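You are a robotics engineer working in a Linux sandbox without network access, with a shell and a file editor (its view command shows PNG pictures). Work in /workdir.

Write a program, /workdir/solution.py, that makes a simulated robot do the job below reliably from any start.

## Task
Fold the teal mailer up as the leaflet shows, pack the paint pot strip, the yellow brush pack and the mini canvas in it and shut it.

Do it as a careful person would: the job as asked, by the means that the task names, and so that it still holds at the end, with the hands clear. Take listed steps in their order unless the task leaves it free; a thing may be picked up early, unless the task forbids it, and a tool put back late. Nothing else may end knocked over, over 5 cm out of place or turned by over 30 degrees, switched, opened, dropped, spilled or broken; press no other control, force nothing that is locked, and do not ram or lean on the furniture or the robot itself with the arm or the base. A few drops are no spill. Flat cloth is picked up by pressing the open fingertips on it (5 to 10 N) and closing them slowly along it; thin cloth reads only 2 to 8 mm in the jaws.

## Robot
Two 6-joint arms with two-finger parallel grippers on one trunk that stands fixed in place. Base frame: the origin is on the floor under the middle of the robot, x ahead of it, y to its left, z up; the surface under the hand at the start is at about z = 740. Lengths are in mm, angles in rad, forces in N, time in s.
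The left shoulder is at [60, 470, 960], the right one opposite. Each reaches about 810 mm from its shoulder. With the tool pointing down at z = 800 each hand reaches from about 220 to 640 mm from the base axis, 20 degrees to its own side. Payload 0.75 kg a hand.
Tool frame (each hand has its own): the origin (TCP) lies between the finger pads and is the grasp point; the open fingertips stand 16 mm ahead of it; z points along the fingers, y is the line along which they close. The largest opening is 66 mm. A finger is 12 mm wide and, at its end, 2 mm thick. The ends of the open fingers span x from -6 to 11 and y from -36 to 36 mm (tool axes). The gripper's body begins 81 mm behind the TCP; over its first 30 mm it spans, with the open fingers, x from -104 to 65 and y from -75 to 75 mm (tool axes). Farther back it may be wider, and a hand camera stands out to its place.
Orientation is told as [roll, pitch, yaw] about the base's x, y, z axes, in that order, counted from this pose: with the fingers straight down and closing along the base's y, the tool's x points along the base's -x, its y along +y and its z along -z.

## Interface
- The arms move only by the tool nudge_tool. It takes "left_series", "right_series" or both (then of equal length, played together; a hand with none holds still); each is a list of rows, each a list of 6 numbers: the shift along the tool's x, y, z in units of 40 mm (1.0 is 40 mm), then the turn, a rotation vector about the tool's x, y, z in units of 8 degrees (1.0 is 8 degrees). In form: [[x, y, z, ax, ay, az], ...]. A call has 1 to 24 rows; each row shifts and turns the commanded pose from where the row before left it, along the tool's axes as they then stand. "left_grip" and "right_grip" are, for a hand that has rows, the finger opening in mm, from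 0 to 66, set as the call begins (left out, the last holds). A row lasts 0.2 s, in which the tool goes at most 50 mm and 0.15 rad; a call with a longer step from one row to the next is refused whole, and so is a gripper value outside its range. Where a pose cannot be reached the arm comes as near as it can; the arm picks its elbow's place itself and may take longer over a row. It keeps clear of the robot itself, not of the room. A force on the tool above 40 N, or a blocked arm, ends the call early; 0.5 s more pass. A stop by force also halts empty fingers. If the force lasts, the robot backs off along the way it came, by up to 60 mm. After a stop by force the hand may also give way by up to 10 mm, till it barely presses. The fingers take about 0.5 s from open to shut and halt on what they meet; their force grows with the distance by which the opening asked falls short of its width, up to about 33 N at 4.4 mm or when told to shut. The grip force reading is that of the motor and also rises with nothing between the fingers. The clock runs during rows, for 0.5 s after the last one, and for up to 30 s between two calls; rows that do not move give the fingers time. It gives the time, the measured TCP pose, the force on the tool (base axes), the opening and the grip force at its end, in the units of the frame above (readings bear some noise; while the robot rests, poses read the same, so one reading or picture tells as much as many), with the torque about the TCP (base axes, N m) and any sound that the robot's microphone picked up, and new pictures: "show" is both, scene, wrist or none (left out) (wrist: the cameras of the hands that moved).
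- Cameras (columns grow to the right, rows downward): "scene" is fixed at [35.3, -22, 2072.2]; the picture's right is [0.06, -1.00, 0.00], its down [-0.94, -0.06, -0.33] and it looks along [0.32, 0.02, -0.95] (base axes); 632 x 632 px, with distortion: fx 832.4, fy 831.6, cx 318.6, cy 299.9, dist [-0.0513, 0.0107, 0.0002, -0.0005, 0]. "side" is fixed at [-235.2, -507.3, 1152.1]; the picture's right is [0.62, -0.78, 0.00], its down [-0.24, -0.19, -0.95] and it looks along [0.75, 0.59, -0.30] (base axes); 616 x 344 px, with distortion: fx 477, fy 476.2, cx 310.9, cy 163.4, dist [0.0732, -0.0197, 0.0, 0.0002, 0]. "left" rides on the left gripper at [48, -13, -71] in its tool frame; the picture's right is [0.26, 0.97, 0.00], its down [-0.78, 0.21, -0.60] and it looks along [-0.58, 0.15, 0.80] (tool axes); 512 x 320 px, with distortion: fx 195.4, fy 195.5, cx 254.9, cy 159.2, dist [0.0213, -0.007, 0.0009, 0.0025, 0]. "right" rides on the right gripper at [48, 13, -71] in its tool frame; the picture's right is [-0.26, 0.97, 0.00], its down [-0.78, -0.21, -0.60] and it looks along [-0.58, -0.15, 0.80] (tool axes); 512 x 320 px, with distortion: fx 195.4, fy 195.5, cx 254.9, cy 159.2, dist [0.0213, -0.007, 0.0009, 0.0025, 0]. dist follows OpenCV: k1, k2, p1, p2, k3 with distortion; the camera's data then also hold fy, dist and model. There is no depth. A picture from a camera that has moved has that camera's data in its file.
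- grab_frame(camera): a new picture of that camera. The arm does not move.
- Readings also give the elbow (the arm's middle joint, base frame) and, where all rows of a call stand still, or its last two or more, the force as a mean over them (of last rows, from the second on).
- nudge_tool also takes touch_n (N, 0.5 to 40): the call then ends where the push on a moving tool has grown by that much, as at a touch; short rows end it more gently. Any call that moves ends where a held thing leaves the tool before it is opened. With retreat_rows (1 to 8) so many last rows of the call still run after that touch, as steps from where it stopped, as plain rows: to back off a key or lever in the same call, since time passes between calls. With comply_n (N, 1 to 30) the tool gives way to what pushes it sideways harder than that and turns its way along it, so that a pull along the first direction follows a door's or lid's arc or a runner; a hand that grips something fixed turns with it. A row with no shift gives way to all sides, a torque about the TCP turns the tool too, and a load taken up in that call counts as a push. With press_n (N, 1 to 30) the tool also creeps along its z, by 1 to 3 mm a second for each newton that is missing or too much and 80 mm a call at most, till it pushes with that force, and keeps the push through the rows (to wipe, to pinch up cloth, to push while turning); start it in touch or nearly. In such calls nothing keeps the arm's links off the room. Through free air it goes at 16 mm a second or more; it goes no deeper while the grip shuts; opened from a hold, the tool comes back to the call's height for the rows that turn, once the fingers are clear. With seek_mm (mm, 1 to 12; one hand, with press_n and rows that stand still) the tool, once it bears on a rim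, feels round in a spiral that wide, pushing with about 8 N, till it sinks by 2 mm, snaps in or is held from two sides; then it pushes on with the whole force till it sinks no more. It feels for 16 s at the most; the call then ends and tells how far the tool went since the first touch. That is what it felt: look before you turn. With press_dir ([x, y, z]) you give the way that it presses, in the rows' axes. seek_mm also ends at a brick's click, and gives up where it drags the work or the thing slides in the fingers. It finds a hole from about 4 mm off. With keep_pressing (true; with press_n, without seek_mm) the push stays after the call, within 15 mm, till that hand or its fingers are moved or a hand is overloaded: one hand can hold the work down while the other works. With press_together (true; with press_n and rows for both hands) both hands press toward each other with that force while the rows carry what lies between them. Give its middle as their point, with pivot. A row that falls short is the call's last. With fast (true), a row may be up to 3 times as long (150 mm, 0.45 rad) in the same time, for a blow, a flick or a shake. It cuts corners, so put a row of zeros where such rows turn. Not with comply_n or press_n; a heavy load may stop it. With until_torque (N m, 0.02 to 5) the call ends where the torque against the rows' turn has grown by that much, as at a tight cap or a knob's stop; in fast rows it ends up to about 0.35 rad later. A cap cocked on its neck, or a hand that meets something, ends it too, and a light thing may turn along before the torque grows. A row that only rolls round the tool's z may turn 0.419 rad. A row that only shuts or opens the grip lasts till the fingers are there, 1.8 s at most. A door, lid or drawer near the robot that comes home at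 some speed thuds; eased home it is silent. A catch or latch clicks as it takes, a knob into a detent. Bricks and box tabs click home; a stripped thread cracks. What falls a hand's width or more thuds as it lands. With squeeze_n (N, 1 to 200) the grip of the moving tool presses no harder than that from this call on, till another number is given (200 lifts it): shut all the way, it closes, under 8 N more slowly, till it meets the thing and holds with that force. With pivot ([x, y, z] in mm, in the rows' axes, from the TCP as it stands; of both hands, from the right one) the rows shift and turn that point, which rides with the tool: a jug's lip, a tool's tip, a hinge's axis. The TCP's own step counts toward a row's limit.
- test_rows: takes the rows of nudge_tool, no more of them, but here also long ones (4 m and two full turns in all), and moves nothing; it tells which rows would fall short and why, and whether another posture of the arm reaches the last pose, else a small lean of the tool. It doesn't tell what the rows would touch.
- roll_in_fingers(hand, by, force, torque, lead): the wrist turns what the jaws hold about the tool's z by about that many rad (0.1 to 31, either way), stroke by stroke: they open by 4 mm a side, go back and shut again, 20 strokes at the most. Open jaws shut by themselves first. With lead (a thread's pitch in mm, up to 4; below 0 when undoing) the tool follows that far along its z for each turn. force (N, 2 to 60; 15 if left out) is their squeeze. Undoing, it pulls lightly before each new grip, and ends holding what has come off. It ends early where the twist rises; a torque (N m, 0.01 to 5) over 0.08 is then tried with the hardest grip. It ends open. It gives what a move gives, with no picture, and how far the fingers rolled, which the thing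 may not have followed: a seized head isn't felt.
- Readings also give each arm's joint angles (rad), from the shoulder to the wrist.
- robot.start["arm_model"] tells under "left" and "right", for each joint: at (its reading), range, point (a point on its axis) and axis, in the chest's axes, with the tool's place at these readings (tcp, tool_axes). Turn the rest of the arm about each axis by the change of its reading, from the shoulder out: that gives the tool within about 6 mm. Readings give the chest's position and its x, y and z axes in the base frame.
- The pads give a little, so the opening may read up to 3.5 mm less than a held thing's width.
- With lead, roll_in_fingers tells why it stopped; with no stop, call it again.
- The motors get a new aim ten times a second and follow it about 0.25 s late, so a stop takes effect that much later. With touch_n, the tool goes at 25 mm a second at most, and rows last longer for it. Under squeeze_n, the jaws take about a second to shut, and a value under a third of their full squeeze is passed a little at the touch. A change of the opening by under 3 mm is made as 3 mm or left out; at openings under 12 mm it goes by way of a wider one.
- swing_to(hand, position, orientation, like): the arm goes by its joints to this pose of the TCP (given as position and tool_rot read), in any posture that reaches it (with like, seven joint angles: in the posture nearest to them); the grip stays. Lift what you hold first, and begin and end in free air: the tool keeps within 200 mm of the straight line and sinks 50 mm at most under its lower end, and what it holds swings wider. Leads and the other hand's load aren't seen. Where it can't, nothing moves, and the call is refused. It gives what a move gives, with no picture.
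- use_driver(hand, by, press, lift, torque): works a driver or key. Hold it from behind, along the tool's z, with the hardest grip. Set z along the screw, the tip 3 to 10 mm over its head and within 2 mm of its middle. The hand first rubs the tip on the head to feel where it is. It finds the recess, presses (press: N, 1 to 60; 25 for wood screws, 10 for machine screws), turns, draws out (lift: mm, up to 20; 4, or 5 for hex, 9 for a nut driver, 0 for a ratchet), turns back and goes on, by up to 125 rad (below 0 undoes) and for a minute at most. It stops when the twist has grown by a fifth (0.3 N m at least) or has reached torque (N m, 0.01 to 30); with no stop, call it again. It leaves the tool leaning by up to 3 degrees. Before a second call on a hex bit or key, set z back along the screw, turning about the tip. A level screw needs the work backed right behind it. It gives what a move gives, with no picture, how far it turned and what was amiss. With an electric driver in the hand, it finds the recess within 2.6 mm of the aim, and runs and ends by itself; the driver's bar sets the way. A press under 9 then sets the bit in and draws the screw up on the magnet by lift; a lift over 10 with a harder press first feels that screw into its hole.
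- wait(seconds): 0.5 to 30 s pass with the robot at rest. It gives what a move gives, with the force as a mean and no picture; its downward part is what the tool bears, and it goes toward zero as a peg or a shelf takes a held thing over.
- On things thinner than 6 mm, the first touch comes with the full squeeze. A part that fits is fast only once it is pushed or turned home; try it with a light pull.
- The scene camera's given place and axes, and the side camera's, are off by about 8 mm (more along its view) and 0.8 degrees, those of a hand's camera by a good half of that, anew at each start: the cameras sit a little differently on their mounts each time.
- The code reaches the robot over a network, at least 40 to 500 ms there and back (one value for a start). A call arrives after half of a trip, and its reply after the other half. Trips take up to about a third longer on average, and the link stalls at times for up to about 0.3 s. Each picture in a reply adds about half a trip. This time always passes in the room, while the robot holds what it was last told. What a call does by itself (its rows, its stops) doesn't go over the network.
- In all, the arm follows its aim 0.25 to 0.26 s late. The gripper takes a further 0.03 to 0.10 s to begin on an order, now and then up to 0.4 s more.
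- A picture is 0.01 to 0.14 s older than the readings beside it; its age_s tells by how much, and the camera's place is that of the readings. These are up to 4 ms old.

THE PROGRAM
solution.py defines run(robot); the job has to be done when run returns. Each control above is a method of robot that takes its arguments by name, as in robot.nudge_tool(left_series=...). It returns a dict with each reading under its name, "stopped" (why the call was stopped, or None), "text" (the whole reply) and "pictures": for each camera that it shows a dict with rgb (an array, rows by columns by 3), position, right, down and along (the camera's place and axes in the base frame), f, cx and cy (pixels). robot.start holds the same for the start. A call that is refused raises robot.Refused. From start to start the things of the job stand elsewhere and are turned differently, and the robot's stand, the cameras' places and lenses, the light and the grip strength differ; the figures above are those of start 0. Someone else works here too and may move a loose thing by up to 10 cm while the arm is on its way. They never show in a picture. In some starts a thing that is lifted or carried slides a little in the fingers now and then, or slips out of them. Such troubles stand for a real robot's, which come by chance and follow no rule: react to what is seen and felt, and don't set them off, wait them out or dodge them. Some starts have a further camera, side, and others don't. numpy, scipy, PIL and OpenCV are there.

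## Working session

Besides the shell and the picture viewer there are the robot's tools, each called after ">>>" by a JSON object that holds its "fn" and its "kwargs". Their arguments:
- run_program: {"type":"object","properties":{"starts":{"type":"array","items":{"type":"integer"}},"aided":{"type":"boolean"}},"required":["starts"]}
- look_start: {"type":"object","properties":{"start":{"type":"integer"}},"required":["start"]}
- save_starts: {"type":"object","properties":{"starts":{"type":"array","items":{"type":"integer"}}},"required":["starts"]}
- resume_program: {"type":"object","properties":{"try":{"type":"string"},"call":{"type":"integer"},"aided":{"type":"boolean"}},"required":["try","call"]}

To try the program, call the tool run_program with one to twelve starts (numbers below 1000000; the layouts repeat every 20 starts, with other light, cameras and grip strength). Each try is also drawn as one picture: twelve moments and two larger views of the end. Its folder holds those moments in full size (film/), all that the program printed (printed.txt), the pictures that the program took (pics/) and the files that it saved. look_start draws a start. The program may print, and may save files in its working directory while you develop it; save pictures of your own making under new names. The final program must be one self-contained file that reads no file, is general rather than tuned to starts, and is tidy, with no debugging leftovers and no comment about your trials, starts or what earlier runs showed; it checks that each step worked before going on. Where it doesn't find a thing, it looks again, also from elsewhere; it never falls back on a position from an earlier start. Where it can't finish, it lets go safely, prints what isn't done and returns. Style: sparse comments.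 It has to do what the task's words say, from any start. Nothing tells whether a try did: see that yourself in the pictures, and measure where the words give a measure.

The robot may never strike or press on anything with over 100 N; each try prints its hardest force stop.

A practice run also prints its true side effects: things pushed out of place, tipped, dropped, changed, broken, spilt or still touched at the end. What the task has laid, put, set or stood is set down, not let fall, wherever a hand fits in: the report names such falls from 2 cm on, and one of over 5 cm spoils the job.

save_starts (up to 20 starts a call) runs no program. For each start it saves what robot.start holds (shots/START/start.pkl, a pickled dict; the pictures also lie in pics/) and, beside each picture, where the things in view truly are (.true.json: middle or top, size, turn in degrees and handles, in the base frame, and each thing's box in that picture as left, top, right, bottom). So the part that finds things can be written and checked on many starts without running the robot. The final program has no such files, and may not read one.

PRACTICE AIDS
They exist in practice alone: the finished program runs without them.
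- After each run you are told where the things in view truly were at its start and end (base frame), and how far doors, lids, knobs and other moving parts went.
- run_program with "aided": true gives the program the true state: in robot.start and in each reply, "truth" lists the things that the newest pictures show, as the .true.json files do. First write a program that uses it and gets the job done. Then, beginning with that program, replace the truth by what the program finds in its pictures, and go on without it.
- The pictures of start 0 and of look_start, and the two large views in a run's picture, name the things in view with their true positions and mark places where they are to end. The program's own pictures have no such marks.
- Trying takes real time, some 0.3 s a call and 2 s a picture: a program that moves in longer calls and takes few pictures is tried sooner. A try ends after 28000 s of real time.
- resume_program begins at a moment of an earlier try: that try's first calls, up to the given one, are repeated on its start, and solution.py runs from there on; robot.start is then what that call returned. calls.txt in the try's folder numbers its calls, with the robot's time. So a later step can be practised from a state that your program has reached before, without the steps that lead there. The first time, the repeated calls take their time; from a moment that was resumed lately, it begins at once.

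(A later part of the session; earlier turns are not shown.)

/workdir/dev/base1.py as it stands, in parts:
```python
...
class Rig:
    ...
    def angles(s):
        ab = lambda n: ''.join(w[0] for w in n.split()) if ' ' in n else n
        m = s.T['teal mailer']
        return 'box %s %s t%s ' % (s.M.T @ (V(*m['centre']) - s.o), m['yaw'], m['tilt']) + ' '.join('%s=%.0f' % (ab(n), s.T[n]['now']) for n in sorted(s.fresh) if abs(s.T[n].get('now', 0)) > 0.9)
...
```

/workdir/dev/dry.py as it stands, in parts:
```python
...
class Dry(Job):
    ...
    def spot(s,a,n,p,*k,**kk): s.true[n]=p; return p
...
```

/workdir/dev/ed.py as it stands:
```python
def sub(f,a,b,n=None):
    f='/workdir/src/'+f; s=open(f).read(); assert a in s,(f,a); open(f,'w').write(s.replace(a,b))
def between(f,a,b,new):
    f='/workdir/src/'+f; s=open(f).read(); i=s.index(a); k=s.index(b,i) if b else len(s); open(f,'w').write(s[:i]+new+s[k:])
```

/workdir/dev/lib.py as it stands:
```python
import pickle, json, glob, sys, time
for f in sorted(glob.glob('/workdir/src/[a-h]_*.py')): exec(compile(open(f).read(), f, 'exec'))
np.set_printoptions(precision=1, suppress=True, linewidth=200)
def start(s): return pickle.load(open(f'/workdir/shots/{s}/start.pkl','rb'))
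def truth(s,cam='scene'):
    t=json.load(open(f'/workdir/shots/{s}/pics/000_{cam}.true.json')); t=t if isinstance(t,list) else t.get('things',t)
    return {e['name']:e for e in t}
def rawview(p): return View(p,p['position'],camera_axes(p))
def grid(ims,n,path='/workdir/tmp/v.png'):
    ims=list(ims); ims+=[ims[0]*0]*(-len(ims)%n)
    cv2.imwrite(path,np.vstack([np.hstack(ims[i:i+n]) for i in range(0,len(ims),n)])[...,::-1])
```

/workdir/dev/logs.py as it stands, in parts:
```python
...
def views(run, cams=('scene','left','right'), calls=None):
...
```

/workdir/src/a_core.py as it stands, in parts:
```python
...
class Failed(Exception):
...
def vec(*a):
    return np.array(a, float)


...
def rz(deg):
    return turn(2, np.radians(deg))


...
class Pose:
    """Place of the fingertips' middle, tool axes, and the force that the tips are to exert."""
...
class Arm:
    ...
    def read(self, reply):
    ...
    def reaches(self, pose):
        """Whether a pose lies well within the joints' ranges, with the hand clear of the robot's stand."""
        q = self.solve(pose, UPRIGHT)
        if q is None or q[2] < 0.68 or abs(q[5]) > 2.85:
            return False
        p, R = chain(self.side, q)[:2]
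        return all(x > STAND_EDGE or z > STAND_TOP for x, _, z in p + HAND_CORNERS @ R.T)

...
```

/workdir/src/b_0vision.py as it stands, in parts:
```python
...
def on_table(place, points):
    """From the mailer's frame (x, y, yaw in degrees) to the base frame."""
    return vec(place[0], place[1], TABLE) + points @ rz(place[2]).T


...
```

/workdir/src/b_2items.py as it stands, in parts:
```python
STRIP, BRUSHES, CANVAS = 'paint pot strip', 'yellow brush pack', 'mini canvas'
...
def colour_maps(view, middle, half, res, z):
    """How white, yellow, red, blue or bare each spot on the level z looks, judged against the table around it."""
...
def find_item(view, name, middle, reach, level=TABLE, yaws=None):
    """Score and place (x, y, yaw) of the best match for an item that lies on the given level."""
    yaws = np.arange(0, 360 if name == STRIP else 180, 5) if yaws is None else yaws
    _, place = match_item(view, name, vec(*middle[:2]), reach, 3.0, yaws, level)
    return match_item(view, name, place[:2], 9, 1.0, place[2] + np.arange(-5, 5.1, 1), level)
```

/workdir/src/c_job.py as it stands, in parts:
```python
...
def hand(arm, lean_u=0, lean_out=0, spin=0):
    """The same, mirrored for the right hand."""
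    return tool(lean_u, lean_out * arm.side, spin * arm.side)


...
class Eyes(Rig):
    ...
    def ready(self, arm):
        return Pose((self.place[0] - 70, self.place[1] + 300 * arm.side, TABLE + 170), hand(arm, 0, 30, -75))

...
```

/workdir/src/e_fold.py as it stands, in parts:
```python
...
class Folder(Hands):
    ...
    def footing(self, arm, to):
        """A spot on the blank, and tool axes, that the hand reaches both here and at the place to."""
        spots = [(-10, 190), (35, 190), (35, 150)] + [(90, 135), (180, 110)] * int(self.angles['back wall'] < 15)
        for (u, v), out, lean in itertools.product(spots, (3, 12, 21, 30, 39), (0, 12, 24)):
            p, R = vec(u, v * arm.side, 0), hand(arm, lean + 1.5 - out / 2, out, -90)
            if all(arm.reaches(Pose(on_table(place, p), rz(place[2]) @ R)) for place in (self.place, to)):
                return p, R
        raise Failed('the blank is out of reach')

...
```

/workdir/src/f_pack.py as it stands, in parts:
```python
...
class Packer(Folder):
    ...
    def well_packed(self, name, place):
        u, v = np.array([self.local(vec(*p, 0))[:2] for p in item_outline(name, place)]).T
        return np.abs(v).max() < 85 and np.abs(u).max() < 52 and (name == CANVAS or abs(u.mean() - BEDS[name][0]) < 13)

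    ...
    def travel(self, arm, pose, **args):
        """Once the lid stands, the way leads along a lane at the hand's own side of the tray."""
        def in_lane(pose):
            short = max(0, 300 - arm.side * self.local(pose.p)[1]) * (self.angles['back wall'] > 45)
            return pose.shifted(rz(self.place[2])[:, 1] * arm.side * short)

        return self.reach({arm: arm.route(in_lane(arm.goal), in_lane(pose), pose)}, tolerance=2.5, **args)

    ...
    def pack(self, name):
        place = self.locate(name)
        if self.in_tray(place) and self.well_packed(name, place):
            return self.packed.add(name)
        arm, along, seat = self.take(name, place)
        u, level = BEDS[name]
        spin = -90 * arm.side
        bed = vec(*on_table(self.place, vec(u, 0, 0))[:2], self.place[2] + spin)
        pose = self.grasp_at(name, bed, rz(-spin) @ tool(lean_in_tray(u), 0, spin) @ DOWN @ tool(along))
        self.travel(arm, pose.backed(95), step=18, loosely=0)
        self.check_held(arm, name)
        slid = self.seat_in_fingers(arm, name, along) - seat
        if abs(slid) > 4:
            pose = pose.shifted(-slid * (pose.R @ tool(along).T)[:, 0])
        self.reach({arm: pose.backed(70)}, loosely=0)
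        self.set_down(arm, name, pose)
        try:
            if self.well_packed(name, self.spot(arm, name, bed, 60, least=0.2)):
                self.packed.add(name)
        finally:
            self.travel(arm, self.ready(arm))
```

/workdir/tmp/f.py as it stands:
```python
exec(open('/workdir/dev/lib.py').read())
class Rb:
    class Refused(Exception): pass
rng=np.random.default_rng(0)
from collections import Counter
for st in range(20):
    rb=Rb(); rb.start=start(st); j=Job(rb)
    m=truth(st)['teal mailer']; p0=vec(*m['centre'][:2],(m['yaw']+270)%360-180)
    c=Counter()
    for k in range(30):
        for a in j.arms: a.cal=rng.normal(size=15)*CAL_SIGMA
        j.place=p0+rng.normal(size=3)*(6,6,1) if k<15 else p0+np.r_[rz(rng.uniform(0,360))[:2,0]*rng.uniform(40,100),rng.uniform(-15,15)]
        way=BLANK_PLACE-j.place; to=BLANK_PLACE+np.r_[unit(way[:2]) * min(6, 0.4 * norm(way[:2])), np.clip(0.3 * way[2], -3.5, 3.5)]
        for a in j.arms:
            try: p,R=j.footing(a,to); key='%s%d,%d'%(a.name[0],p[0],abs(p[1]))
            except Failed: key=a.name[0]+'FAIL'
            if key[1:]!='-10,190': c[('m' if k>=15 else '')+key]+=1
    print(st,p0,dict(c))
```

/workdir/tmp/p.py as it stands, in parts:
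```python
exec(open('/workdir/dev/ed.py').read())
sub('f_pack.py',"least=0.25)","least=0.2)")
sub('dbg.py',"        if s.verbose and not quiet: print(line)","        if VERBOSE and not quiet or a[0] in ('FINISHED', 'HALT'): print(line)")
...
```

```bash
cd /workdir; cat > tmp/e.py <<'E'
exec(open('/workdir/dev/ed.py').read())
sub('e_fold.py', "for (u, v), out, lean in itertools.product(spots, (3, 12, 21, 30, 39), (0, 12, 24)):", "for out, lean, (u, v) in itertools.product((3, 12, 21, 30, 39), (0, 12, 24), spots):")
sub('f_pack.py', '''        try:
            if self.well_packed(name, self.spot(arm, name, bed, 60, least=0.2)):
                self.packed.add(name)
        finally:
            self.travel(arm, self.ready(arm))
''', '''        with suppress(Failed):
            if self.well_packed(name, self.spot(arm, name, bed, 60, least=0.2)):
                self.packed.add(name)
        self.travel(arm, self.ready(arm))
''')
E
python3 tmp/e.py; python3 tmp/f.py; dev/mk - - "MAX_TRIES=5"; python3 dev/dry.py "[9,15,3,2]" c 2>&1 | grep -E "slide|done|fail|FAIL"
```

```text
0 [363.  41.  -6.] {'mr35,190': 2}
1 [275. -28.   1.] {'l35,190': 8, 'r35,190': 5, 'ml35,190': 4, 'mr35,190': 6, 'mr90,135': 2, 'ml90,135': 4}
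2 [328. 112.  33.] {'l35,150': 7, 'l90,135': 6, 'l35,190': 2, 'ml90,135': 8, 'ml35,190': 3, 'ml180,110': 3, 'mrFAIL': 1}
3 [266.  21.  14.] {'l90,135': 9, 'l35,150': 3, 'l35,190': 2, 'ml90,135': 6, 'ml35,150': 2, 'ml35,190': 5, 'ml180,110': 1, 'mr90,135': 2, 'mr35,190': 2}
4 [328.  43.  27.] {'l35,190': 9, 'l35,150': 6, 'ml35,190': 3, 'ml90,135': 6, 'ml180,110': 1}
5 [328.  46.  12.] {'l35,190': 7, 'ml35,190': 3, 'ml90,135': 1, 'mr35,190': 1}
6 [323. 116.  -7.] {'r35,190': 1, 'ml90,135': 1, 'mr35,190': 3, 'mr90,135': 1}
7 [312. -65.  -4.] {'r35,190': 3, 'ml90,135': 2, 'mr35,190': 3, 'ml180,110': 1, 'mr90,135': 1}
8 [281. 109.  15.] {'l90,135': 6, 'l35,190': 4, 'l35,150': 5, 'ml35,150': 1, 'ml90,135': 6, 'ml180,110': 2, 'mr35,190': 2}
9 [301. -62.  34.] {'l90,135': 14, 'l35,150': 1, 'ml35,150': 3, 'ml35,190': 5, 'ml90,135': 5, 'ml180,110': 1}
10 [286.  10.  -2.] {'r35,190': 4, 'l35,190': 3, 'ml35,190': 5, 'mr90,135': 5, 'mr180,110': 1, 'mr35,190': 3, 'ml90,135': 1}
11 [356. -95. -27.] {'r35,190': 12, 'r35,150': 1, 'mr35,190': 4, 'mr90,135': 4, 'mr35,150': 1}
12 [ 283. -102.  -10.] {'r35,190': 14, 'r90,135': 1, 'ml35,190': 4, 'mr90,135': 3, 'mr35,190': 3, 'mr35,150': 1}
13 [307. -22.   8.] {'l35,190': 7, 'ml35,190': 8, 'mr90,135': 1, 'ml180,110': 1, 'mr35,190': 2, 'ml90,135': 2}
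14 [339.  36.  27.] {'l35,190': 14, 'l35,150': 1, 'ml35,150': 1, 'ml35,190': 5, 'mr35,190': 1, 'ml90,135': 3, 'ml180,110': 3}
15 [252. -54.   6.] {'l35,150': 1, 'l90,135': 7, 'r35,190': 12, 'l35,190': 6, 'ml180,110': 2, 'mr180,110': 1, 'ml90,135': 8, 'mr90,135': 6, 'ml35,190': 3, 'mr35,190': 2}
16 [350. -20.  -3.] {'ml90,135': 1, 'ml35,190': 1, 'ml35,150': 1}
17 [338. 100. -24.] {'r35,150': 3, 'r35,190': 11, 'mr35,150': 1, 'mr90,135': 3, 'mr35,190': 2}
18 [296.  -3.   3.] {'l35,190': 5, 'r35,190': 1, 'mr35,190': 6, 'ml90,135': 7, 'mr90,135': 2, 'ml35,190': 2}
19 [342. -56.  16.] {'l35,190': 3, 'ml180,110': 1, 'ml90,135': 4, 'ml35,190': 2}
done 9 401 [] {'pps': array([455., 450.,   0.]), 'ybp': array([ 500., -450.,    0.]), 'mc': array([ 320., -450.,    0.])}
done 15 400 [] {'pps': array([455., 450.,   0.]), 'ybp': array([ 500., -450.,    0.]), 'mc': array([ 320., -450.,    0.])}
done 3 401 [] {'pps': array([455., 450.,   0.]), 'ybp': array([ 500., -450.,    0.]), 'mc': array([ 320., -450.,    0.])}
done 2 389 [] {'pps': array([494., 516., -46.]), 'ybp': array([ 500., -450.,    0.]), 'mc': array([ 320., -450.,    0.])}
```

```bash
cd /workdir; cat > tmp/e.py <<'E'
exec(open('/workdir/dev/ed.py').read())
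between('e_fold.py', "        spots = [(-10, 190), (35, 190), (35, 150)]", "        raise Failed('the blank is out of reach')", '''        on_flap, farther = [(-10, 190), (35, 190)], [(35, 150), (90, 135), (180, 110)]
        for spots in (on_flap, farther if self.angles['back wall'] < 15 else farther[:1]):
            for out, lean, (u, v) in itertools.product((3, 12, 21, 30, 39), (0, 12, 24), spots):
                p, R = vec(u, v * arm.side, 0), hand(arm, lean + 1.5 - out / 2, out, -90)
                if all(arm.reaches(Pose(on_table(place, p), rz(place[2]) @ R)) for place in (self.place, to)):
                    return p, R
''')
E
python3 tmp/e.py; python3 tmp/f.py | cut -c1-120 | head -10; dev/mk - - "MAX_TRIES=5"
```

```text
0 [363.  41.  -6.] {'mr35,190': 2}
1 [275. -28.   1.] {'l35,190': 8, 'r35,190': 5, 'ml35,190': 5, 'mr35,190': 7, 'ml90,135': 2}
2 [328. 112.  33.] {'l35,190': 10, 'l90,135': 1, 'ml90,135': 5, 'ml35,190': 5, 'ml180,110': 3, 'mrFAIL': 1}
3 [266.  21.  14.] {'l90,135': 1, 'l35,190': 9, 'ml35,190': 9, 'ml35,150': 1, 'ml180,110': 1, 'ml90,135': 2, 'mr35,190':
4 [328.  43.  27.] {'l35,190': 14, 'ml35,190': 6, 'ml90,135': 3, 'ml180,110': 1}
5 [328.  46.  12.] {'l35,190': 7, 'ml35,190': 4, 'mr35,190': 1}
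6 [323. 116.  -7.] {'r35,190': 1, 'mr35,190': 4}
7 [312. -65.  -4.] {'r35,190': 3, 'mr35,190': 4, 'ml35,190': 1}
8 [281. 109.  15.] {'l35,190': 14, 'ml35,190': 6, 'mr35,190': 2, 'ml90,135': 1}
9 [301. -62.  34.] {'l90,135': 9, 'l35,190': 4, 'ml35,190': 10, 'ml90,135': 2, 'ml180,110': 1}
```

>>> {"fn": "run_program", "kwargs": {"starts": [29,15,17,18,20,23,27], "aided": true}}

```text
start 29: the program ran to its end; ended at 1246 s after 657 calls; force stops 0; side effects: none; picture: runs/078_start29/film.png
truly, at the start (base frame, mm): teal mailer middle [301.0, -62.0, 741.0], turned -56.0 degrees; paint pot strip middle [527.0, 270.0, 749.0], turned -125.0 degrees; teal mailer inside top [304.0, -60.0, 743.0], turned -56.0 degrees; yellow brush pack middle [523.0, -328.0, 748.0], turned -6.0 degrees; mini canvas middle [279.0, -337.0, 748.0], turned -174.0 degrees; teal mailer left back ear middle [304.0, 94.0, 741.0], turned to 0.0 degrees (shut 90.0, open 0.0); teal mailer back wall middle [376.0, -11.0, 741.0], turned to -0.0 degrees (shut 90.0, open 0.0); teal mailer left lid wing middle [388.0, 134.0, 741.0], turned to 0.0 degrees (shut 90.0, open 0.0); teal mailer lid middle [451.0, 38.0, 741.0], turned to -0.0 degrees (shut 90.0, open 0.0); teal mailer left outer wall middle [227.0, 48.0, 741.0], turned to 0.0 degrees (shut 90.0, open 0.0); teal mailer left wall top middle [208.0, 76.0, 741.0], turned to 0.0 degrees (shut 90.0, open 0.0); teal mailer left inner wall middle [190.0, 103.0, 741.0], turned to 0.0 degrees (shut 90.0, open 0.0); teal mailer tuck flap middle [522.0, 86.0, 741.0], turned to -0.0 degrees (shut 90.0, open 0.0); teal mailer right front ear middle [297.0, -218.0, 741.0], turned to -0.0 degrees (shut 90.0, open 0.0);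 teal mailer right back ear middle [446.0, -118.0, 741.0], turned to 0.0 degrees (shut 90.0, open 0.0); teal mailer right lid wing middle [515.0, -56.0, 741.0], turned to 0.0 degrees (shut 90.0, open 0.0)
truly, at the end (base frame, mm): teal mailer middle [427.0, 16.0, 741.0], turned -95.0 degrees; paint pot strip middle [457.0, 6.0, 752.0], turned -96.0 degrees; teal mailer inside top [431.0, 15.0, 743.0], turned -95.0 degrees; yellow brush pack middle [418.0, 18.0, 751.0], turned -96.0 degrees; mini canvas middle [434.0, 17.0, 769.0], turned -95.0 degrees; teal mailer right wall top middle [418.0, -84.0, 801.0], turned to 80.2 degrees (shut 90.0, open 0.0); teal mailer left wall top middle [436.0, 116.0, 801.0], turned to 80.3 degrees (shut 90.0, open 0.0); teal mailer left front ear middle [402.0, 119.0, 770.0], turned to 89.5 degrees (shut 90.0, open 0.0); teal mailer right outer wall middle [418.0, -87.0, 771.0], turned to 89.6 degrees (shut 90.0, open 0.0); teal mailer right front ear middle [384.0, -81.0, 770.0], turned to 89.5 degrees (shut 90.0, open 0.0); teal mailer left outer wall middle [437.0, 119.0, 771.0], turned to 89.6 degrees (shut 90.0, open 0.0); teal mailer right inner wall middle [419.0, -80.0, 773.0], turned to 99.0 degrees (shut 90.0, open 0.0); teal mailer left inner wall middle [436.0, 112.0, 773.0], turned to 98.9 degrees (shut 90.0, open 0.0); teal mailer left lid wing middle [436.0, 107.0, 776.0], turned to 90.9 degrees (shut 90.0, open 0.0); teal mailer right lid wing middle [419.0, -75.0, 776.0], turned to 92.1 degrees (shut 90.0, open 0.0); teal mailer right back ear middle [452.0, -87.0, 769.0], turned to 89.6 degrees (shut 90.0, open 0.0)
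truly, parts that move: teal mailer left back ear turns from 90 (shut) to 0 (open) degrees: 0 at the start, -75.3 to 151.4 on the way, 89.6 at the end; teal mailer back wall turns from 90 (shut) to 0 (open) degrees: -0 at the start, -0.1 to 161.5 on the way, 91.2 at the end; teal mailer left lid wing turns from 90 (shut) to 0 (open) degrees: 0 at the start, -27.8 to 157.1 on the way, 90.9 at the end; teal mailer lid turns from 90 (shut) to 0 (open) degrees: -0 at the start, -5.1 to 91 on the way, 91 at the end; teal mailer left outer wall turns from 90 (shut) to 0 (open) degrees: 0 at the start, 0 to 90.4 on the way, 89.6 at the end; teal mailer left wall top turns from 90 (shut) to 0 (open) degrees: 0 at the start, -0.2 to 99.4 on the way, 80.3 at the end; teal mailer left inner wall turns from 90 (shut) to 0 (open) degrees: 0 at the start, 0 to 117.1 on the way, 98.9 at the end; teal mailer tuck flap turns from 90 (shut) to 0 (open) degrees: -0 at the start, -14.5 to 117.3 on the way, 88.6 at the end
657 FINISHED

start 15: the program ran to its end; ended at 1266 s after 660 calls; force stops 0; side effects: none; picture: runs/078_start15/film.png
truly, at the start (base frame, mm): teal mailer middle [252.0, -54.0, 741.0], turned -84.0 degrees; paint pot strip middle [453.0, 234.0, 749.0], turned 29.0 degrees; teal mailer inside top [256.0, -53.0, 743.0], turned -84.0 degrees; yellow brush pack middle [379.0, -378.0, 748.0], turned 47.0 degrees; mini canvas middle [426.0, -247.0, 748.0], turned -86.0 degrees; teal mailer right back ear middle [355.0, -171.0, 741.0], turned to 0.0 degrees (shut 90.0, open 0.0); teal mailer right lid wing middle [445.0, -148.0, 741.0], turned to 0.0 degrees (shut 90.0, open 0.0); teal mailer right inner wall middle [273.0, -251.0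, 741.0], turned to 0.0 degrees (shut 90.0, open 0.0); teal mailer left back ear middle [328.0, 83.0, 741.0], turned to 0.0 degrees (shut 90.0, open 0.0); teal mailer left outer wall middle [238.0, 79.0, 741.0], turned to 0.0 degrees (shut 90.0, open 0.0); teal mailer right wall top middle [270.0, -218.0, 741.0], turned to 0.0 degrees (shut 90.0, open 0.0); teal mailer left wall top middle [235.0, 111.0, 741.0], turned to 0.0 degrees (shut 90.0, open 0.0); teal mailer right outer wall middle [266.0, -186.0, 741.0], turned to 0.0 degrees (shut 90.0, open 0.0); teal mailer left inner wall middle [231.0, 144.0, 741.0], turned to 0.0 degrees (shut 90.0, open 0.0); teal mailer back wall middle [343.0, -44.0, 741.0], turned to -0.0 degrees (shut 90.0, open 0.0); teal mailer left front ear middle [150.0, 64.0, 741.0], turned to -0.0 degrees (shut 90.0, open 0.0)
truly, at the end (base frame, mm): teal mailer middle [438.0, 17.0, 741.0], turned -95.0 degrees; paint pot strip middle [465.0, 15.0, 752.0], turned 85.0 degrees; teal mailer inside top [442.0, 17.0, 743.0], turned -95.0 degrees; yellow brush pack middle [428.0, 22.0, 751.0], turned 85.0 degrees; mini canvas middle [442.0, 18.0, 769.0], turned -95.0 degrees; teal mailer left wall top middle [446.0, 117.0, 801.0], turned to 80.9 degrees (shut 90.0, open 0.0); teal mailer right wall top middle [430.0, -82.0, 801.0], turned to 80.6 degrees (shut 90.0, open 0.0); teal mailer left outer wall middle [446.0, 121.0, 771.0], turned to 89.6 degrees (shut 90.0, open 0.0); teal mailer right front ear middle [395.0, -79.0, 770.0], turned to 89.5 degrees (shut 90.0, open 0.0); teal mailer right outer wall middle [429.0, -86.0, 771.0], turned to 89.6 degrees (shut 90.0, open 0.0); teal mailer left inner wall middle [446.0, 114.0, 773.0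], turned to 98.3 degrees (shut 90.0, open 0.0); teal mailer left lid wing middle [445.0, 107.0, 776.0], turned to 95.3 degrees (shut 90.0, open 0.0); teal mailer right inner wall middle [430.0, -79.0, 773.0], turned to 98.6 degrees (shut 90.0, open 0.0); teal mailer right lid wing middle [430.0, -73.0, 776.0], turned to 92.4 degrees (shut 90.0, open 0.0); teal mailer right back ear middle [463.0, -85.0, 769.0], turned to 89.6 degrees (shut 90.0, open 0.0); teal mailer left back ear middle [480.0, 114.0, 769.0], turned to 89.6 degrees (shut 90.0, open 0.0)
truly, parts that move: teal mailer right back ear turns from 90 (shut) to 0 (open) degrees: 0 at the start, -74.8 to 153.6 on the way, 89.6 at the end; teal mailer right lid wing turns from 90 (shut) to 0 (open) degrees: 0 at the start, 0 to 159.7 on the way, 92.4 at the end; teal mailer right inner wall turns from 90 (shut) to 0 (open) degrees: 0 at the start, 0 to 109.2 on the way, 98.6 at the end; teal mailer left back ear turns from 90 (shut) to 0 (open) degrees: 0 at the start, -74.8 to 150.5 on the way, 89.6 at the end; teal mailer left outer wall turns from 90 (shut) to 0 (open) degrees: 0 at the start, 0 to 90.5 on the way, 89.6 at the end; teal mailer right wall top turns from 90 (shut) to 0 (open) degrees: 0 at the start, -0.3 to 99.6 on the way, 80.6 at the end; teal mailer left wall top turns from 90 (shut) to 0 (open) degrees: 0 at the start, -0.2 to 99.2 on the way, 80.9 at the end; teal mailer right outer wall turns from 90 (shut) to 0 (open) degrees: 0 at the start, -0.1 to 90.4 on the way, 89.6 at the end
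660 FINISHED

start 17: the program ran to its end; ended at 1181 s after 621 calls; force stops 0; side effects: none; picture: runs/078_start17/film.png
truly, at the start (base frame, mm): teal mailer middle [338.0, 100.0, 741.0], turned -114.0 degrees; paint pot strip middle [580.0, 298.0, 749.0], turned 110.0 degrees; teal mailer inside top [342.0, 98.0, 743.0], turned -114.0 degrees; yellow brush pack middle [451.0, -267.0, 748.0], turned -103.0 degrees; mini canvas middle [258.0, -238.0, 748.0], turned 177.0 degrees; teal mailer front wall middle [255.0, 137.0, 741.0], turned to 0.0 degrees (shut 90.0, open 0.0); teal mailer left outer wall middle [393.0, 221.0, 741.0], turned to 0.0 degrees (shut 90.0, open 0.0); teal mailer back wall middle [421.0, 62.0, 741.0], turned to -0.0 degrees (shut 90.0, open 0.0); teal mailer left front ear middle [309.0, 253.0, 741.0], turned to -0.0 degrees (shut 90.0, open 0.0); teal mailer right inner wall middle [256.0, -81.0, 741.0], turned to 0.0 degrees (shut 90.0, open 0.0); teal mailer left wall top middle [406.0, 251.0, 741.0], turned to 0.0 degrees (shut 90.0, open 0.0); teal mailer right back ear middle [367.0, -53.0, 741.0], turned to 0.0 degrees (shut 90.0, open 0.0); teal mailer left back ear middle [472.0, 178.0, 741.0], turned to 0.0 degrees (shut 90.0, open 0.0); teal mailer right wall top middle [270.0, -52.0, 741.0], turned to 0.0 degrees (shut 90.0, open 0.0); teal mailer right outer wall middle [283.0, -22.0, 741.0], turned to 0.0 degrees (shut 90.0, open 0.0); teal mailer right front ear middle [204.0, 21.0, 741.0], turned to -0.0 degrees (shut 90.0, open 0.0)
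truly, at the end (base frame, mm): teal mailer middle [410.0, 13.0, 741.0], turned -94.0 degrees; paint pot strip middle [439.0, 12.0, 752.0], turned 86.0 degrees; teal mailer inside top [414.0, 13.0, 743.0], turned -94.0 degrees; yellow brush pack middle [397.0, 12.0, 751.0], turned -95.0 degrees; mini canvas middle [411.0, 11.0, 769.0], turned 86.0 degrees; teal mailer left wall top middle [417.0, 113.0, 801.0], turned to 80.4 degrees (shut 90.0, open 0.0); teal mailer right wall top middle [403.0, -87.0, 801.0], turned to 80.7 degrees (shut 90.0, open 0.0); teal mailer left front ear middle [383.0, 115.0, 770.0], turned to 89.5 degrees (shut 90.0, open 0.0); teal mailer left outer wall middle [417.0, 116.0, 771.0], turned to 89.6 degrees (shut 90.0, open 0.0); teal mailer right front ear middle [368.0, -85.0, 770.0], turned to 89.5 degrees (shut 90.0, open 0.0); teal mailer right outer wall middle [403.0, -90.0, 771.0], turned to 89.6 degrees (shut 90.0, open 0.0); teal mailer left inner wall middle [417.0, 109.0, 773.0], turned to 98.8 degrees (shut 90.0, open 0.0); teal mailer right inner wall middle [403.0, -83.0, 773.0], turned to 98.6 degrees (shut 90.0, open 0.0); teal mailer left lid wing middle [416.0, 103.0, 776.0], turned to 95.8 degrees (shut 90.0, open 0.0); teal mailer right lid wing middle [403.0, -79.0, 776.0], turned to 90.1 degrees (shut 90.0, open 0.0); teal mailer right back ear middle [436.0, -89.0, 769.0], turned to 89.6 degrees (shut 90.0, open 0.0)
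truly, parts that move: teal mailer front wall turns from 90 (shut) to 0 (open) degrees: 0 at the start, 0 to 161 on the way, 89.1 at the end; teal mailer left outer wall turns from 90 (shut) to 0 (open) degrees: 0 at the start, 0 to 90.4 on the way, 89.6 at the end; teal mailer back wall turns from 90 (shut) to 0 (open) degrees: -0 at the start, -0.1 to 162.3 on the way, 91.3 at the end; teal mailer left front ear turns from 90 (shut) to 0 (open) degrees: -0 at the start, -71.9 to 154.3 on the way, 89.5 at the end; teal mailer right inner wall turns from 90 (shut) to 0 (open) degrees: 0 at the start, 0 to 109.3 on the way, 98.6 at the end; teal mailer left wall top turns from 90 (shut) to 0 (open) degrees: 0 at the start, -0.3 to 99.3 on the way, 80.4 at the end; teal mailer right back ear turns from 90 (shut) to 0 (open) degrees: 0 at the start, -78.5 to 150.5 on the way, 89.6 at the end; teal mailer left back ear turns from 90 (shut) to 0 (open) degrees: 0 at the start, -78.5 to 153.3 on the way, 89.6 at the end
621 FINISHED

start 18: the program ran to its end; ended at 1276 s after 677 calls; force stops 0; side effects: none; picture: runs/078_start18/film.png
truly, at the start (base frame, mm): teal mailer middle [296.0, -3.0, 741.0], turned -87.0 degrees; paint pot strip middle [330.0, 306.0, 749.0], turned 127.0 degrees; teal mailer inside top [300.0, -3.0, 743.0], turned -87.0 degrees; yellow brush pack middle [543.0, -291.0, 748.0], turned 88.0 degrees; mini canvas middle [455.0, -252.0, 748.0], turned -152.0 degrees; teal mailer left back ear middle [378.0, 129.0, 741.0], turned to 0.0 degrees (shut 90.0, open 0.0); teal mailer left outer wall middle [288.0, 130.0, 741.0], turned to 0.0 degrees (shut 90.0, open 0.0); teal mailer back wall middle [387.0, 2.0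, 741.0], turned to -0.0 degrees (shut 90.0, open 0.0); teal mailer left wall top middle [286.0, 162.0, 741.0], turned to 0.0 degrees (shut 90.0, open 0.0); teal mailer left lid wing middle [471.0, 121.0, 741.0], turned to 0.0 degrees (shut 90.0, open 0.0); teal mailer left inner wall middle [284.0, 195.0, 741.0], turned to 0.0 degrees (shut 90.0, open 0.0); teal mailer lid middle [476.0, 8.0, 741.0], turned to -0.0 degrees (shut 90.0, open 0.0); teal mailer left front ear middle [199.0, 119.0, 741.0], turned to -0.0 degrees (shut 90.0, open 0.0); teal mailer front wall middle [205.0, -9.0, 741.0], turned to 0.0 degrees (shut 90.0, open 0.0); teal mailer right inner wall middle [308.0, -201.0, 741.0], turned to 0.0 degrees (shut 90.0, open 0.0); teal mailer right wall top middle [306.0, -169.0, 741.0], turned to 0.0 degrees (shut 90.0, open 0.0)
truly, at the end (base frame, mm): teal mailer middle [429.0, 15.0, 741.0], turned -92.0 degrees; paint pot strip middle [456.0, 16.0, 752.0], turned 86.0 degrees; teal mailer inside top [433.0, 15.0, 743.0], turned -92.0 degrees; yellow brush pack middle [415.0, 12.0, 751.0], turned 88.0 degrees; mini canvas middle [431.0, 11.0, 769.0], turned -92.0 degrees; teal mailer left wall top middle [433.0, 115.0, 801.0], turned to 80.8 degrees (shut 90.0, open 0.0); teal mailer right wall top middle [425.0, -85.0, 801.0], turned to 80.7 degrees (shut 90.0, open 0.0); teal mailer left front ear middle [399.0, 116.0, 770.0], turned to 89.5 degrees (shut 90.0, open 0.0); teal mailer right front ear middle [391.0, -84.0, 770.0], turned to 89.5 degrees (shut 90.0, open 0.0); teal mailer left outer wall middle [433.0, 118.0, 771.0], turned to 89.6 degrees (shut 90.0, open 0.0); teal mailer right outer wall middle [425.0, -88.0, 771.0], turned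 to 89.6 degrees (shut 90.0, open 0.0); teal mailer left inner wall middle [433.0, 111.0, 773.0], turned to 98.4 degrees (shut 90.0, open 0.0); teal mailer right inner wall middle [425.0, -81.0, 773.0], turned to 98.5 degrees (shut 90.0, open 0.0); teal mailer left lid wing middle [433.0, 106.0, 776.0], turned to 91.8 degrees (shut 90.0, open 0.0); teal mailer right lid wing middle [426.0, -76.0, 776.0], turned to 93.7 degrees (shut 90.0, open 0.0); teal mailer right back ear middle [459.0, -86.0, 769.0], turned to 89.6 degrees (shut 90.0, open 0.0)
truly, parts that move: teal mailer left back ear turns from 90 (shut) to 0 (open) degrees: 0 at the start, -78.5 to 151.4 on the way, 89.6 at the end; teal mailer left outer wall turns from 90 (shut) to 0 (open) degrees: 0 at the start, -0.1 to 90.4 on the way, 89.6 at the end; teal mailer back wall turns from 90 (shut) to 0 (open) degrees: -0 at the start, -0.1 to 162.3 on the way, 91.2 at the end; teal mailer left wall top turns from 90 (shut) to 0 (open) degrees: 0 at the start, -0.2 to 99.7 on the way, 80.8 at the end; teal mailer left lid wing turns from 90 (shut) to 0 (open) degrees: 0 at the start, -27 to 158.7 on the way, 91.8 at the end; teal mailer left inner wall turns from 90 (shut) to 0 (open) degrees: 0 at the start, 0 to 110.4 on the way, 98.4 at the end; teal mailer lid turns from 90 (shut) to 0 (open) degrees: -0 at the start, -5.1 to 91 on the way, 91 at the end; teal mailer left front ear turns from 90 (shut) to 0 (open) degrees: -0 at the start, -72.5 to 151.9 on the way, 89.5 at the end
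677 FINISHED

start 20: the program ran to its end; ended at 1193 s after 617 calls; force stops 0; side effects: none; picture: runs/078_start20/film.png
truly, at the start (base frame, mm): teal mailer middle [363.0, 41.0, 741.0], turned -96.0 degrees; paint pot strip middle [504.0, 285.0, 749.0], turned -47.0 degrees; teal mailer inside top [367.0, 40.0, 743.0], turned -96.0 degrees; yellow brush pack middle [616.0, -268.0, 748.0], turned -93.0 degrees; mini canvas middle [518.0, -208.0, 748.0], turned -7.0 degrees; teal mailer left outer wall middle [378.0, 173.0, 741.0], turned to 0.0 degrees (shut 90.0, open 0.0); teal mailer left wall top middle [382.0, 205.0, 741.0], turned to 0.0 degrees (shut 90.0, open 0.0); teal mailer left inner wall middle [386.0, 237.0, 741.0], turned to 0.0 degrees (shut 90.0, open 0.0); teal mailer left front ear middle [288.0, 177.0, 741.0], turned to -0.0 degrees (shut 90.0, open 0.0); teal mailer left back ear middle [467.0, 157.0, 741.0], turned to 0.0 degrees (shut 90.0, open 0.0); teal mailer right inner wall middle [341.0, -156.0, 741.0], turned to 0.0 degrees (shut 90.0, open 0.0); teal mailer right wall top middle [345.0, -124.0, 741.0], turned to 0.0 degrees (shut 90.0, open 0.0); teal mailer right outer wall middle [348.0, -92.0, 741.0], turned to 0.0 degrees (shut 90.0, open 0.0); teal mailer right back ear middle [438.0, -96.0, 741.0], turned to 0.0 degrees (shut 90.0, open 0.0); teal mailer front wall middle [273.0, 51.0, 741.0], turned to 0.0 degrees (shut 90.0, open 0.0); teal mailer back wall middle [454.0, 30.0, 741.0], turned to -0.0 degrees (shut 90.0, open 0.0)
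truly, at the end (base frame, mm): teal mailer middle [417.0, 17.0, 741.0], turned -93.0 degrees; paint pot strip middle [443.0, 13.0, 752.0], turned -93.0 degrees; teal mailer inside top [420.0, 16.0, 743.0], turned -93.0 degrees; yellow brush pack middle [405.0, 20.0, 751.0], turned -93.0 degrees; mini canvas middle [419.0, 18.0, 769.0], turned -93.0 degrees; teal mailer left wall top middle [423.0, 117.0, 801.0], turned to 82.3 degrees (shut 90.0, open 0.0); teal mailer right wall top middle [410.0, -83.0, 801.0], turned to 81.2 degrees (shut 90.0, open 0.0); teal mailer left front ear middle [388.0, 119.0, 770.0], turned to 89.5 degrees (shut 90.0, open 0.0); teal mailer right front ear middle [376.0, -81.0, 770.0], turned to 89.5 degrees (shut 90.0, open 0.0); teal mailer left outer wall middle [423.0, 120.0, 771.0], turned to 89.6 degrees (shut 90.0, open 0.0); teal mailer right outer wall middle [410.0, -87.0, 771.0], turned to 89.6 degrees (shut 90.0, open 0.0); teal mailer left inner wall middle [422.0, 113.0, 772.0], turned to 97.0 degrees (shut 90.0, open 0.0); teal mailer right inner wall middle [411.0, -80.0, 773.0], turned to 98.0 degrees (shut 90.0, open 0.0); teal mailer left lid wing middle [422.0, 108.0, 776.0], turned to 92.4 degrees (shut 90.0, open 0.0); teal mailer right lid wing middle [411.0, -75.0, 776.0], turned to 90.4 degrees (shut 90.0, open 0.0); teal mailer right back ear middle [444.0, -85.0, 769.0], turned to 89.6 degrees (shut 90.0, open 0.0)
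truly, parts that move: teal mailer left outer wall turns from 90 (shut) to 0 (open) degrees: 0 at the start, -0.1 to 90.4 on the way, 89.6 at the end; teal mailer left wall top turns from 90 (shut) to 0 (open) degrees: 0 at the start, -0.1 to 99.5 on the way, 82.3 at the end; teal mailer left inner wall turns from 90 (shut) to 0 (open) degrees: 0 at the start, 0 to 107.9 on the way, 97 at the end; teal mailer left front ear turns from 90 (shut) to 0 (open) degrees: -0 at the start, -76.6 to 151.7 on the way, 89.5 at the end; teal mailer left back ear turns from 90 (shut) to 0 (open) degrees: 0 at the start, -77.5 to 154.7 on the way, 89.6 at the end; teal mailer right inner wall turns from 90 (shut) to 0 (open) degrees: 0 at the start, 0 to 110 on the way, 98 at the end; teal mailer right wall top turns from 90 (shut) to 0 (open) degrees: 0 at the start, -0.2 to 99.7 on the way, 81.2 at the end; teal mailer right outer wall turns from 90 (shut) to 0 (open) degrees: 0 at the start, 0 to 90.4 on the way, 89.6 at the end
617 FINISHED

start 23: the program ran to its end; ended at 926 s after 481 calls; force stops 0; side effects: none; picture: runs/078_start23/film.png
truly, at the start (base frame, mm): teal mailer middle [266.0, 21.0, 741.0], turned -76.0 degrees; paint pot strip middle [469.0, 351.0, 749.0], turned -97.0 degrees; teal mailer inside top [270.0, 22.0, 743.0], turned -76.0 degrees; yellow brush pack middle [486.0, -291.0, 748.0], turned 137.0 degrees; mini canvas middle [326.0, -336.0, 748.0], turned -29.0 degrees; teal mailer right inner wall middle [313.0, -172.0, 741.0], turned to 0.0 degrees (shut 90.0, open 0.0); teal mailer left outer wall middle [234.0, 150.0, 741.0], turned to 0.0 degrees (shut 90.0, open 0.0); teal mailer right wall top middle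 [305.0, -140.0, 741.0], turned to 0.0 degrees (shut 90.0, open 0.0); teal mailer left wall top middle [226.0, 182.0, 741.0], turned to 0.0 degrees (shut 90.0, open 0.0); teal mailer left back ear middle [323.0, 166.0, 741.0], turned to 0.0 degrees (shut 90.0, open 0.0); teal mailer right outer wall middle [297.0, -108.0, 741.0], turned to 0.0 degrees (shut 90.0, open 0.0); teal mailer back wall middle [354.0, 42.0, 741.0], turned to -0.0 degrees (shut 90.0, open 0.0); teal mailer left inner wall middle [219.0, 213.0, 741.0], turned to 0.0 degrees (shut 90.0, open 0.0); teal mailer left front ear middle [148.0, 123.0, 741.0], turned to -0.0 degrees (shut 90.0, open 0.0); teal mailer right back ear middle [383.0, -81.0, 741.0], turned to 0.0 degrees (shut 90.0, open 0.0); teal mailer front wall middle [178.0, -1.0, 741.0], turned to 0.0 degrees (shut 90.0, open 0.0)
truly, at the end (base frame, mm): teal mailer middle [412.0, 13.0, 741.0], turned -89.0 degrees; paint pot strip middle [436.0, 17.0, 752.0], turned -89.0 degrees; teal mailer inside top [416.0, 13.0, 743.0], turned -89.0 degrees; yellow brush pack middle [486.0, -291.0, 748.0], turned 137.0 degrees; mini canvas middle [321.0, -448.0, 748.0], turned -179.0 degrees; teal mailer left lid wing middle [472.0, 128.0, 862.0], turned to 2.4 degrees (shut 90.0, open 0.0); teal mailer right lid wing middle [476.0, -100.0, 862.0], turned to 0.2 degrees (shut 90.0, open 0.0); teal mailer left wall top middle [410.0, 113.0, 801.0], turned to 81.1 degrees (shut 90.0, open 0.0); teal mailer right wall top middle [413.0, -87.0, 801.0], turned to 81.0 degrees (shut 90.0, open 0.0); teal mailer right front ear middle [379.0, -88.0, 770.0], turned to 89.5 degrees (shut 90.0, open 0.0); teal mailer left front ear middle [376.0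, 112.0, 770.0], turned to 89.5 degrees (shut 90.0, open 0.0); teal mailer left outer wall middle [410.0, 116.0, 771.0], turned to 89.6 degrees (shut 90.0, open 0.0); teal mailer right outer wall middle [413.0, -91.0, 771.0], turned to 89.6 degrees (shut 90.0, open 0.0); teal mailer left inner wall middle [410.0, 109.0, 773.0], turned to 98.1 degrees (shut 90.0, open 0.0); teal mailer right inner wall middle [413.0, -84.0, 773.0], turned to 98.2 degrees (shut 90.0, open 0.0); teal mailer left back ear middle [444.0, 113.0, 770.0], turned to 89.5 degrees (shut 90.0, open 0.0)
truly, parts that move: teal mailer right inner wall turns from 90 (shut) to 0 (open) degrees: 0 at the start, 0 to 108 on the way, 98.2 at the end; teal mailer left outer wall turns from 90 (shut) to 0 (open) degrees: 0 at the start, 0 to 90.4 on the way, 89.6 at the end; teal mailer right wall top turns from 90 (shut) to 0 (open) degrees: 0 at the start, -0.2 to 99.6 on the way, 81 at the end; teal mailer left wall top turns from 90 (shut) to 0 (open) degrees: 0 at the start, -0.2 to 99.5 on the way, 81.1 at the end; teal mailer left back ear turns from 90 (shut) to 0 (open) degrees: 0 at the start, -78.8 to 153.1 on the way, 89.5 at the end; teal mailer right outer wall turns from 90 (shut) to 0 (open) degrees: 0 at the start, 0 to 90.4 on the way, 89.6 at the end; teal mailer back wall turns from 90 (shut) to 0 (open) degrees: -0 at the start, -0.1 to 162.4 on the way, 89.3 at the end; teal mailer left inner wall turns from 90 (shut) to 0 (open) degrees: 0 at the start, 0 to 108.8 on the way, 98.1 at the end
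Trouble with packing the yellow brush pack: the yellow brush pack is out of reach
Trouble with packing the yellow brush pack: the yellow brush pack is out of reach
Trouble with packing the yellow brush pack: the yellow brush pack is out of reach
Trouble with packing the yellow brush pack: the yellow brush pack is out of reach
Trouble with packing the yellow brush pack: the yellow brush pack is out of reach
481 HALT packing the yellow brush pack did not work

start 27: the program ran to its end; ended at 1273 s after 588 calls; force stops 0; side effects: none; picture: runs/078_start27/film.png
truly, at the start (base frame, mm): teal mailer middle [312.0, -65.0, 741.0], turned -94.0 degrees; paint pot strip middle [402.0, 263.0, 749.0], turned 17.0 degrees; teal mailer inside top [316.0, -65.0, 743.0], turned -94.0 degrees; yellow brush pack middle [558.0, -398.0, 748.0], turned -39.0 degrees; mini canvas middle [417.0, -304.0, 748.0], turned -58.0 degrees; teal mailer left front ear middle [231.0, 68.0, 741.0], turned to -0.0 degrees (shut 90.0, open 0.0); teal mailer left outer wall middle [321.0, 68.0, 741.0], turned to 0.0 degrees (shut 90.0, open 0.0); teal mailer left wall top middle [324.0, 100.0, 741.0], turned to 0.0 degrees (shut 90.0, open 0.0); teal mailer right inner wall middle [298.0, -263.0, 741.0], turned to 0.0 degrees (shut 90.0, open 0.0); teal mailer left inner wall middle [326.0, 133.0, 741.0], turned to 0.0 degrees (shut 90.0, open 0.0); teal mailer right wall top middle [300.0, -230.0, 741.0], turned to 0.0 degrees (shut 90.0, open 0.0); teal mailer right back ear middle [393.0, -198.0, 741.0], turned to 0.0 degrees (shut 90.0, open 0.0); teal mailer front wall middle [222.0, -59.0, 741.0], turned to 0.0 degrees (shut 90.0, open 0.0); teal mailer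 right outer wall middle [303.0, -198.0, 741.0], turned to 0.0 degrees (shut 90.0, open 0.0); teal mailer left back ear middle [410.0, 56.0, 741.0], turned to 0.0 degrees (shut 90.0, open 0.0); teal mailer right lid wing middle [485.0, -191.0, 741.0], turned to 0.0 degrees (shut 90.0, open 0.0)
truly, at the end (base frame, mm): teal mailer middle [422.0, 17.0, 741.0], turned -87.0 degrees; paint pot strip middle [448.0, 21.0, 752.0], turned 95.0 degrees; teal mailer inside top [426.0, 17.0, 743.0], turned -87.0 degrees; yellow brush pack middle [408.0, 17.0, 751.0], turned -87.0 degrees; mini canvas middle [427.0, 19.0, 769.0], turned -86.0 degrees; teal mailer left wall top middle [418.0, 117.0, 801.0], turned to 81.0 degrees (shut 90.0, open 0.0); teal mailer right wall top middle [427.0, -83.0, 801.0], turned to 81.7 degrees (shut 90.0, open 0.0); teal mailer left front ear middle [383.0, 115.0, 770.0], turned to 89.5 degrees (shut 90.0, open 0.0); teal mailer left outer wall middle [417.0, 120.0, 771.0], turned to 89.6 degrees (shut 90.0, open 0.0); teal mailer right front ear middle [393.0, -85.0, 770.0], turned to 89.5 degrees (shut 90.0, open 0.0); teal mailer left inner wall middle [418.0, 113.0, 773.0], turned to 98.3 degrees (shut 90.0, open 0.0); teal mailer left lid wing middle [418.0, 108.0, 776.0], turned to 93.5 degrees (shut 90.0, open 0.0); teal mailer right outer wall middle [427.0, -86.0, 771.0], turned to 89.6 degrees (shut 90.0, open 0.0); teal mailer right inner wall middle [427.0, -79.0, 772.0], turned to 97.5 degrees (shut 90.0, open 0.0); teal mailer right lid wing middle [427.0, -74.0, 776.0], turned to 91.2 degrees (shut 90.0, open 0.0); teal mailer left back ear middle [451.0, 119.0, 769.0], turned to 89.6 degrees (shut 90.0, open 0.0)
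truly, parts that move: teal mailer left front ear turns from 90 (shut) to 0 (open) degrees: -0 at the start, -69 to 149.8 on the way, 89.5 at the end; teal mailer left outer wall turns from 90 (shut) to 0 (open) degrees: 0 at the start, -0.1 to 90.4 on the way, 89.6 at the end; teal mailer left wall top turns from 90 (shut) to 0 (open) degrees: 0 at the start, -0.1 to 99.3 on the way, 81 at the end; teal mailer right inner wall turns from 90 (shut) to 0 (open) degrees: 0 at the start, -0.4 to 108.1 on the way, 97.5 at the end; teal mailer left inner wall turns from 90 (shut) to 0 (open) degrees: 0 at the start, 0 to 111.7 on the way, 98.3 at the end; teal mailer right wall top turns from 90 (shut) to 0 (open) degrees: 0 at the start, -0.4 to 99.7 on the way, 81.7 at the end; teal mailer right back ear turns from 90 (shut) to 0 (open) degrees: 0 at the start, -73.8 to 146.5 on the way, 89.6 at the end; teal mailer front wall turns from 90 (shut) to 0 (open) degrees: 0 at the start, 0 to 159.1 on the way, 89.2 at the end
588 FINISHED
```

```bash
cd /workdir; dev/sum 078_start23 | cut -c1-130; grep -E "spot|locate|seat " runs/078_start23/lines.txt | grep -v "/" | cut -c1-120;  for r in 29 15 17 18 20 27; do echo $r $(grep -E "^[0-9]" runs/078_start$r/lines.txt | grep -vE "SOUND.*click|locate" | awk '{print $2,$3}' | uniq -c | awk '$1>1 && $2!="aside" && $2!="placing"'); grep -E "TROUBLE|STOP|SOUND" runs/078_start$r/lines.txt | grep -v click | cut -c1-140; done
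```

```text
== 078_start23
13 cal [268.6 19.1 13.4] [2.7 -0. -0.4]
38 aside paint pot st [268 20 13] err[1 0 0] 
43 locate mc [327. -339. 150.] err [1. -1.] 0 5
64 aside mini canvas [268 19 13] err[1 0 0] 
76 placing blank [329 -4 -2] err[1 0 0] 
99 raising wing [329 -2 -2] err[1 0 0] 
125 raising wing [331 -1 -2] err[1 0 0] llw=41/38
175 back wall [322 4 -10] err[0 -1 0] bw=89/88 lbe=-44/-47 llw=5/4 rbe=-44/-46
186 placing blank agai [404 10 1] err[1 0 0] 
210 creasing front wal [405 8 2] err[1 0 0] fw=25/21
243 front wall [410 7 0] err[1 0 -1] fw=94/96 lfe=-38/-39 rfe=-38/-39
281 right ears [411 8 0] err[1 0 0] rfe=89/87 rbe=88/90
321 left ears [412 9 0] err[1 0 0] lfe=87/87 lbe=89/89
354 left side wall [410 12 0] err[0 0 1] low=90/89 lwt=81/81 liw=98/96
389 right side wall [414 10 1] err[1 0 0] row=90/87 rwt=81/84 riw=98/96
394 locate pps [454. 451. 0.] err [-1. -0.] 0 5
421 packing paint pot [413 10 1] err[1 0 0] item [25. 4.] yaw 0 z12 tilt 0
 422 TROUBLE the yellow brush pack is out of reach [('pack', 1488), ('take', 1412)]
433 packing yellow bru [413 10 1] err[1 0 0] item [70. -305.] yaw 46 z8 tilt 0
 434 TROUBLE the yellow brush pack is out of reach [('pack', 1488), ('take', 1412)]
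445 packing yellow bru [414 10 1] err[1 0 0] item [70. -305.] yaw 46 z8 tilt 0
 446 TROUBLE the yellow brush pack is out of reach [('pack', 1488), ('take', 1412)]
457 packing yellow bru [414 10 1] err[1 0 0] item [70. -305.] yaw 46 z8 tilt 0
 458 TROUBLE the yellow brush pack is out of reach [('pack', 1488), ('take', 1412)]
469 packing yellow bru [414 10 1] err[1 0 0] item [70. -305.] yaw 45 z8 tilt 0
 470 TROUBLE the yellow brush pack is out of reach [('pack', 1488), ('take', 1412)]
481 packing yellow bru [414 10 1] err[1 1 0] item [70. -305.] yaw 46 z8 tilt 0
481 HALT packing the yellow brush pack did not work
  14 locate pps [472. 348. 263.] err [ 0. -2.] 0 1
  15 locate ybp [789. 335.  14.] err [ 212. -665.] 57 1
  16 locate mc [ 327. -339.  150.] err [ 1. -1.] 0 1
  17 locate pps [472. 348. 263.] err [ 0. -2.] 0 1
  19 spot pps [473. 346. 263.] err [ 2. -1.] 0
  22 spot pps [473. 346. 263.] err [ 2. -1.] 0
  26 seat pps nan true [-1.  2.  5.] tilt 0
  33 spot pps [455. 451.   0.] err [ 0. -0.] 0
43 locate mc [ 327. -339.  150.] err [ 1. -1.] 0 5
  46 spot mc [ 324. -338.  150.] err [-2. -1.] 0
  48 spot mc [ 323. -337.  150.] err [-4. -1.] 0
  51 seat mc nan true [-3. -0.  4.] tilt 0
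  59 spot mc [ 319. -449.    0.] err [ 2. -1.] 0
394 locate pps [454. 451.   0.] err [-1. -0.] 0 5
  396 spot pps [455. 451.   0.] err [ 0. -0.] 0
  400 spot pps [455. 451.   0.] err [ 0. -0.] 0
  404 seat pps 2.0 true [1. 1. 4.] tilt 0
  408 seat pps 1.0 true [-1.  1.  5.] tilt 26
  414 spot pps [440.  12. -89.] err [2. 1.] 0
  422 locate ybp [789. 335.  15.] err [ 212. -665.] 58 1
  434 locate ybp [789. 335.  14.] err [ 212. -665.] 57 1
  446 locate ybp [789. 335.  14.] err [ 212. -665.] 57 1
  458 locate ybp [789. 335.  15.] err [ 212. -665.] 58 1
  470 locate ybp [789. 335.  14.] err [ 212. -665.] 57 1
29 2 raising wing 2 packing paint
15 2 raising wing
17 2 raising wing 2 packing paint
18 2 raising wing 2 packing yellow
20 2 packing paint
27
```

```bash
cd /workdir; cat > tmp/a.py <<'E'
exec(open('/workdir/dev/logs.py').read())
ims=[]
for v in views('078_start23',('scene',),[15]):
    for a in (((480,300),300),((480,-300),300)): print(find_item(v,BRUSHES,*a))
    ims.append(v.raw)
    m=colour_maps(v,vec(480,0),632,2.0,756)
    ims.append(np.uint8(np.dstack([m['yellow'],m['bare'],m['white']])[:632,:632][::-1,::-1]*255))
grid(ims,2)
E
python3 tmp/a.py
```

```text
(np.float32(0.56276244), array([789., 335.,  14.]))
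(np.float32(0.40705863), array([ 483., -295.,  136.]))
```

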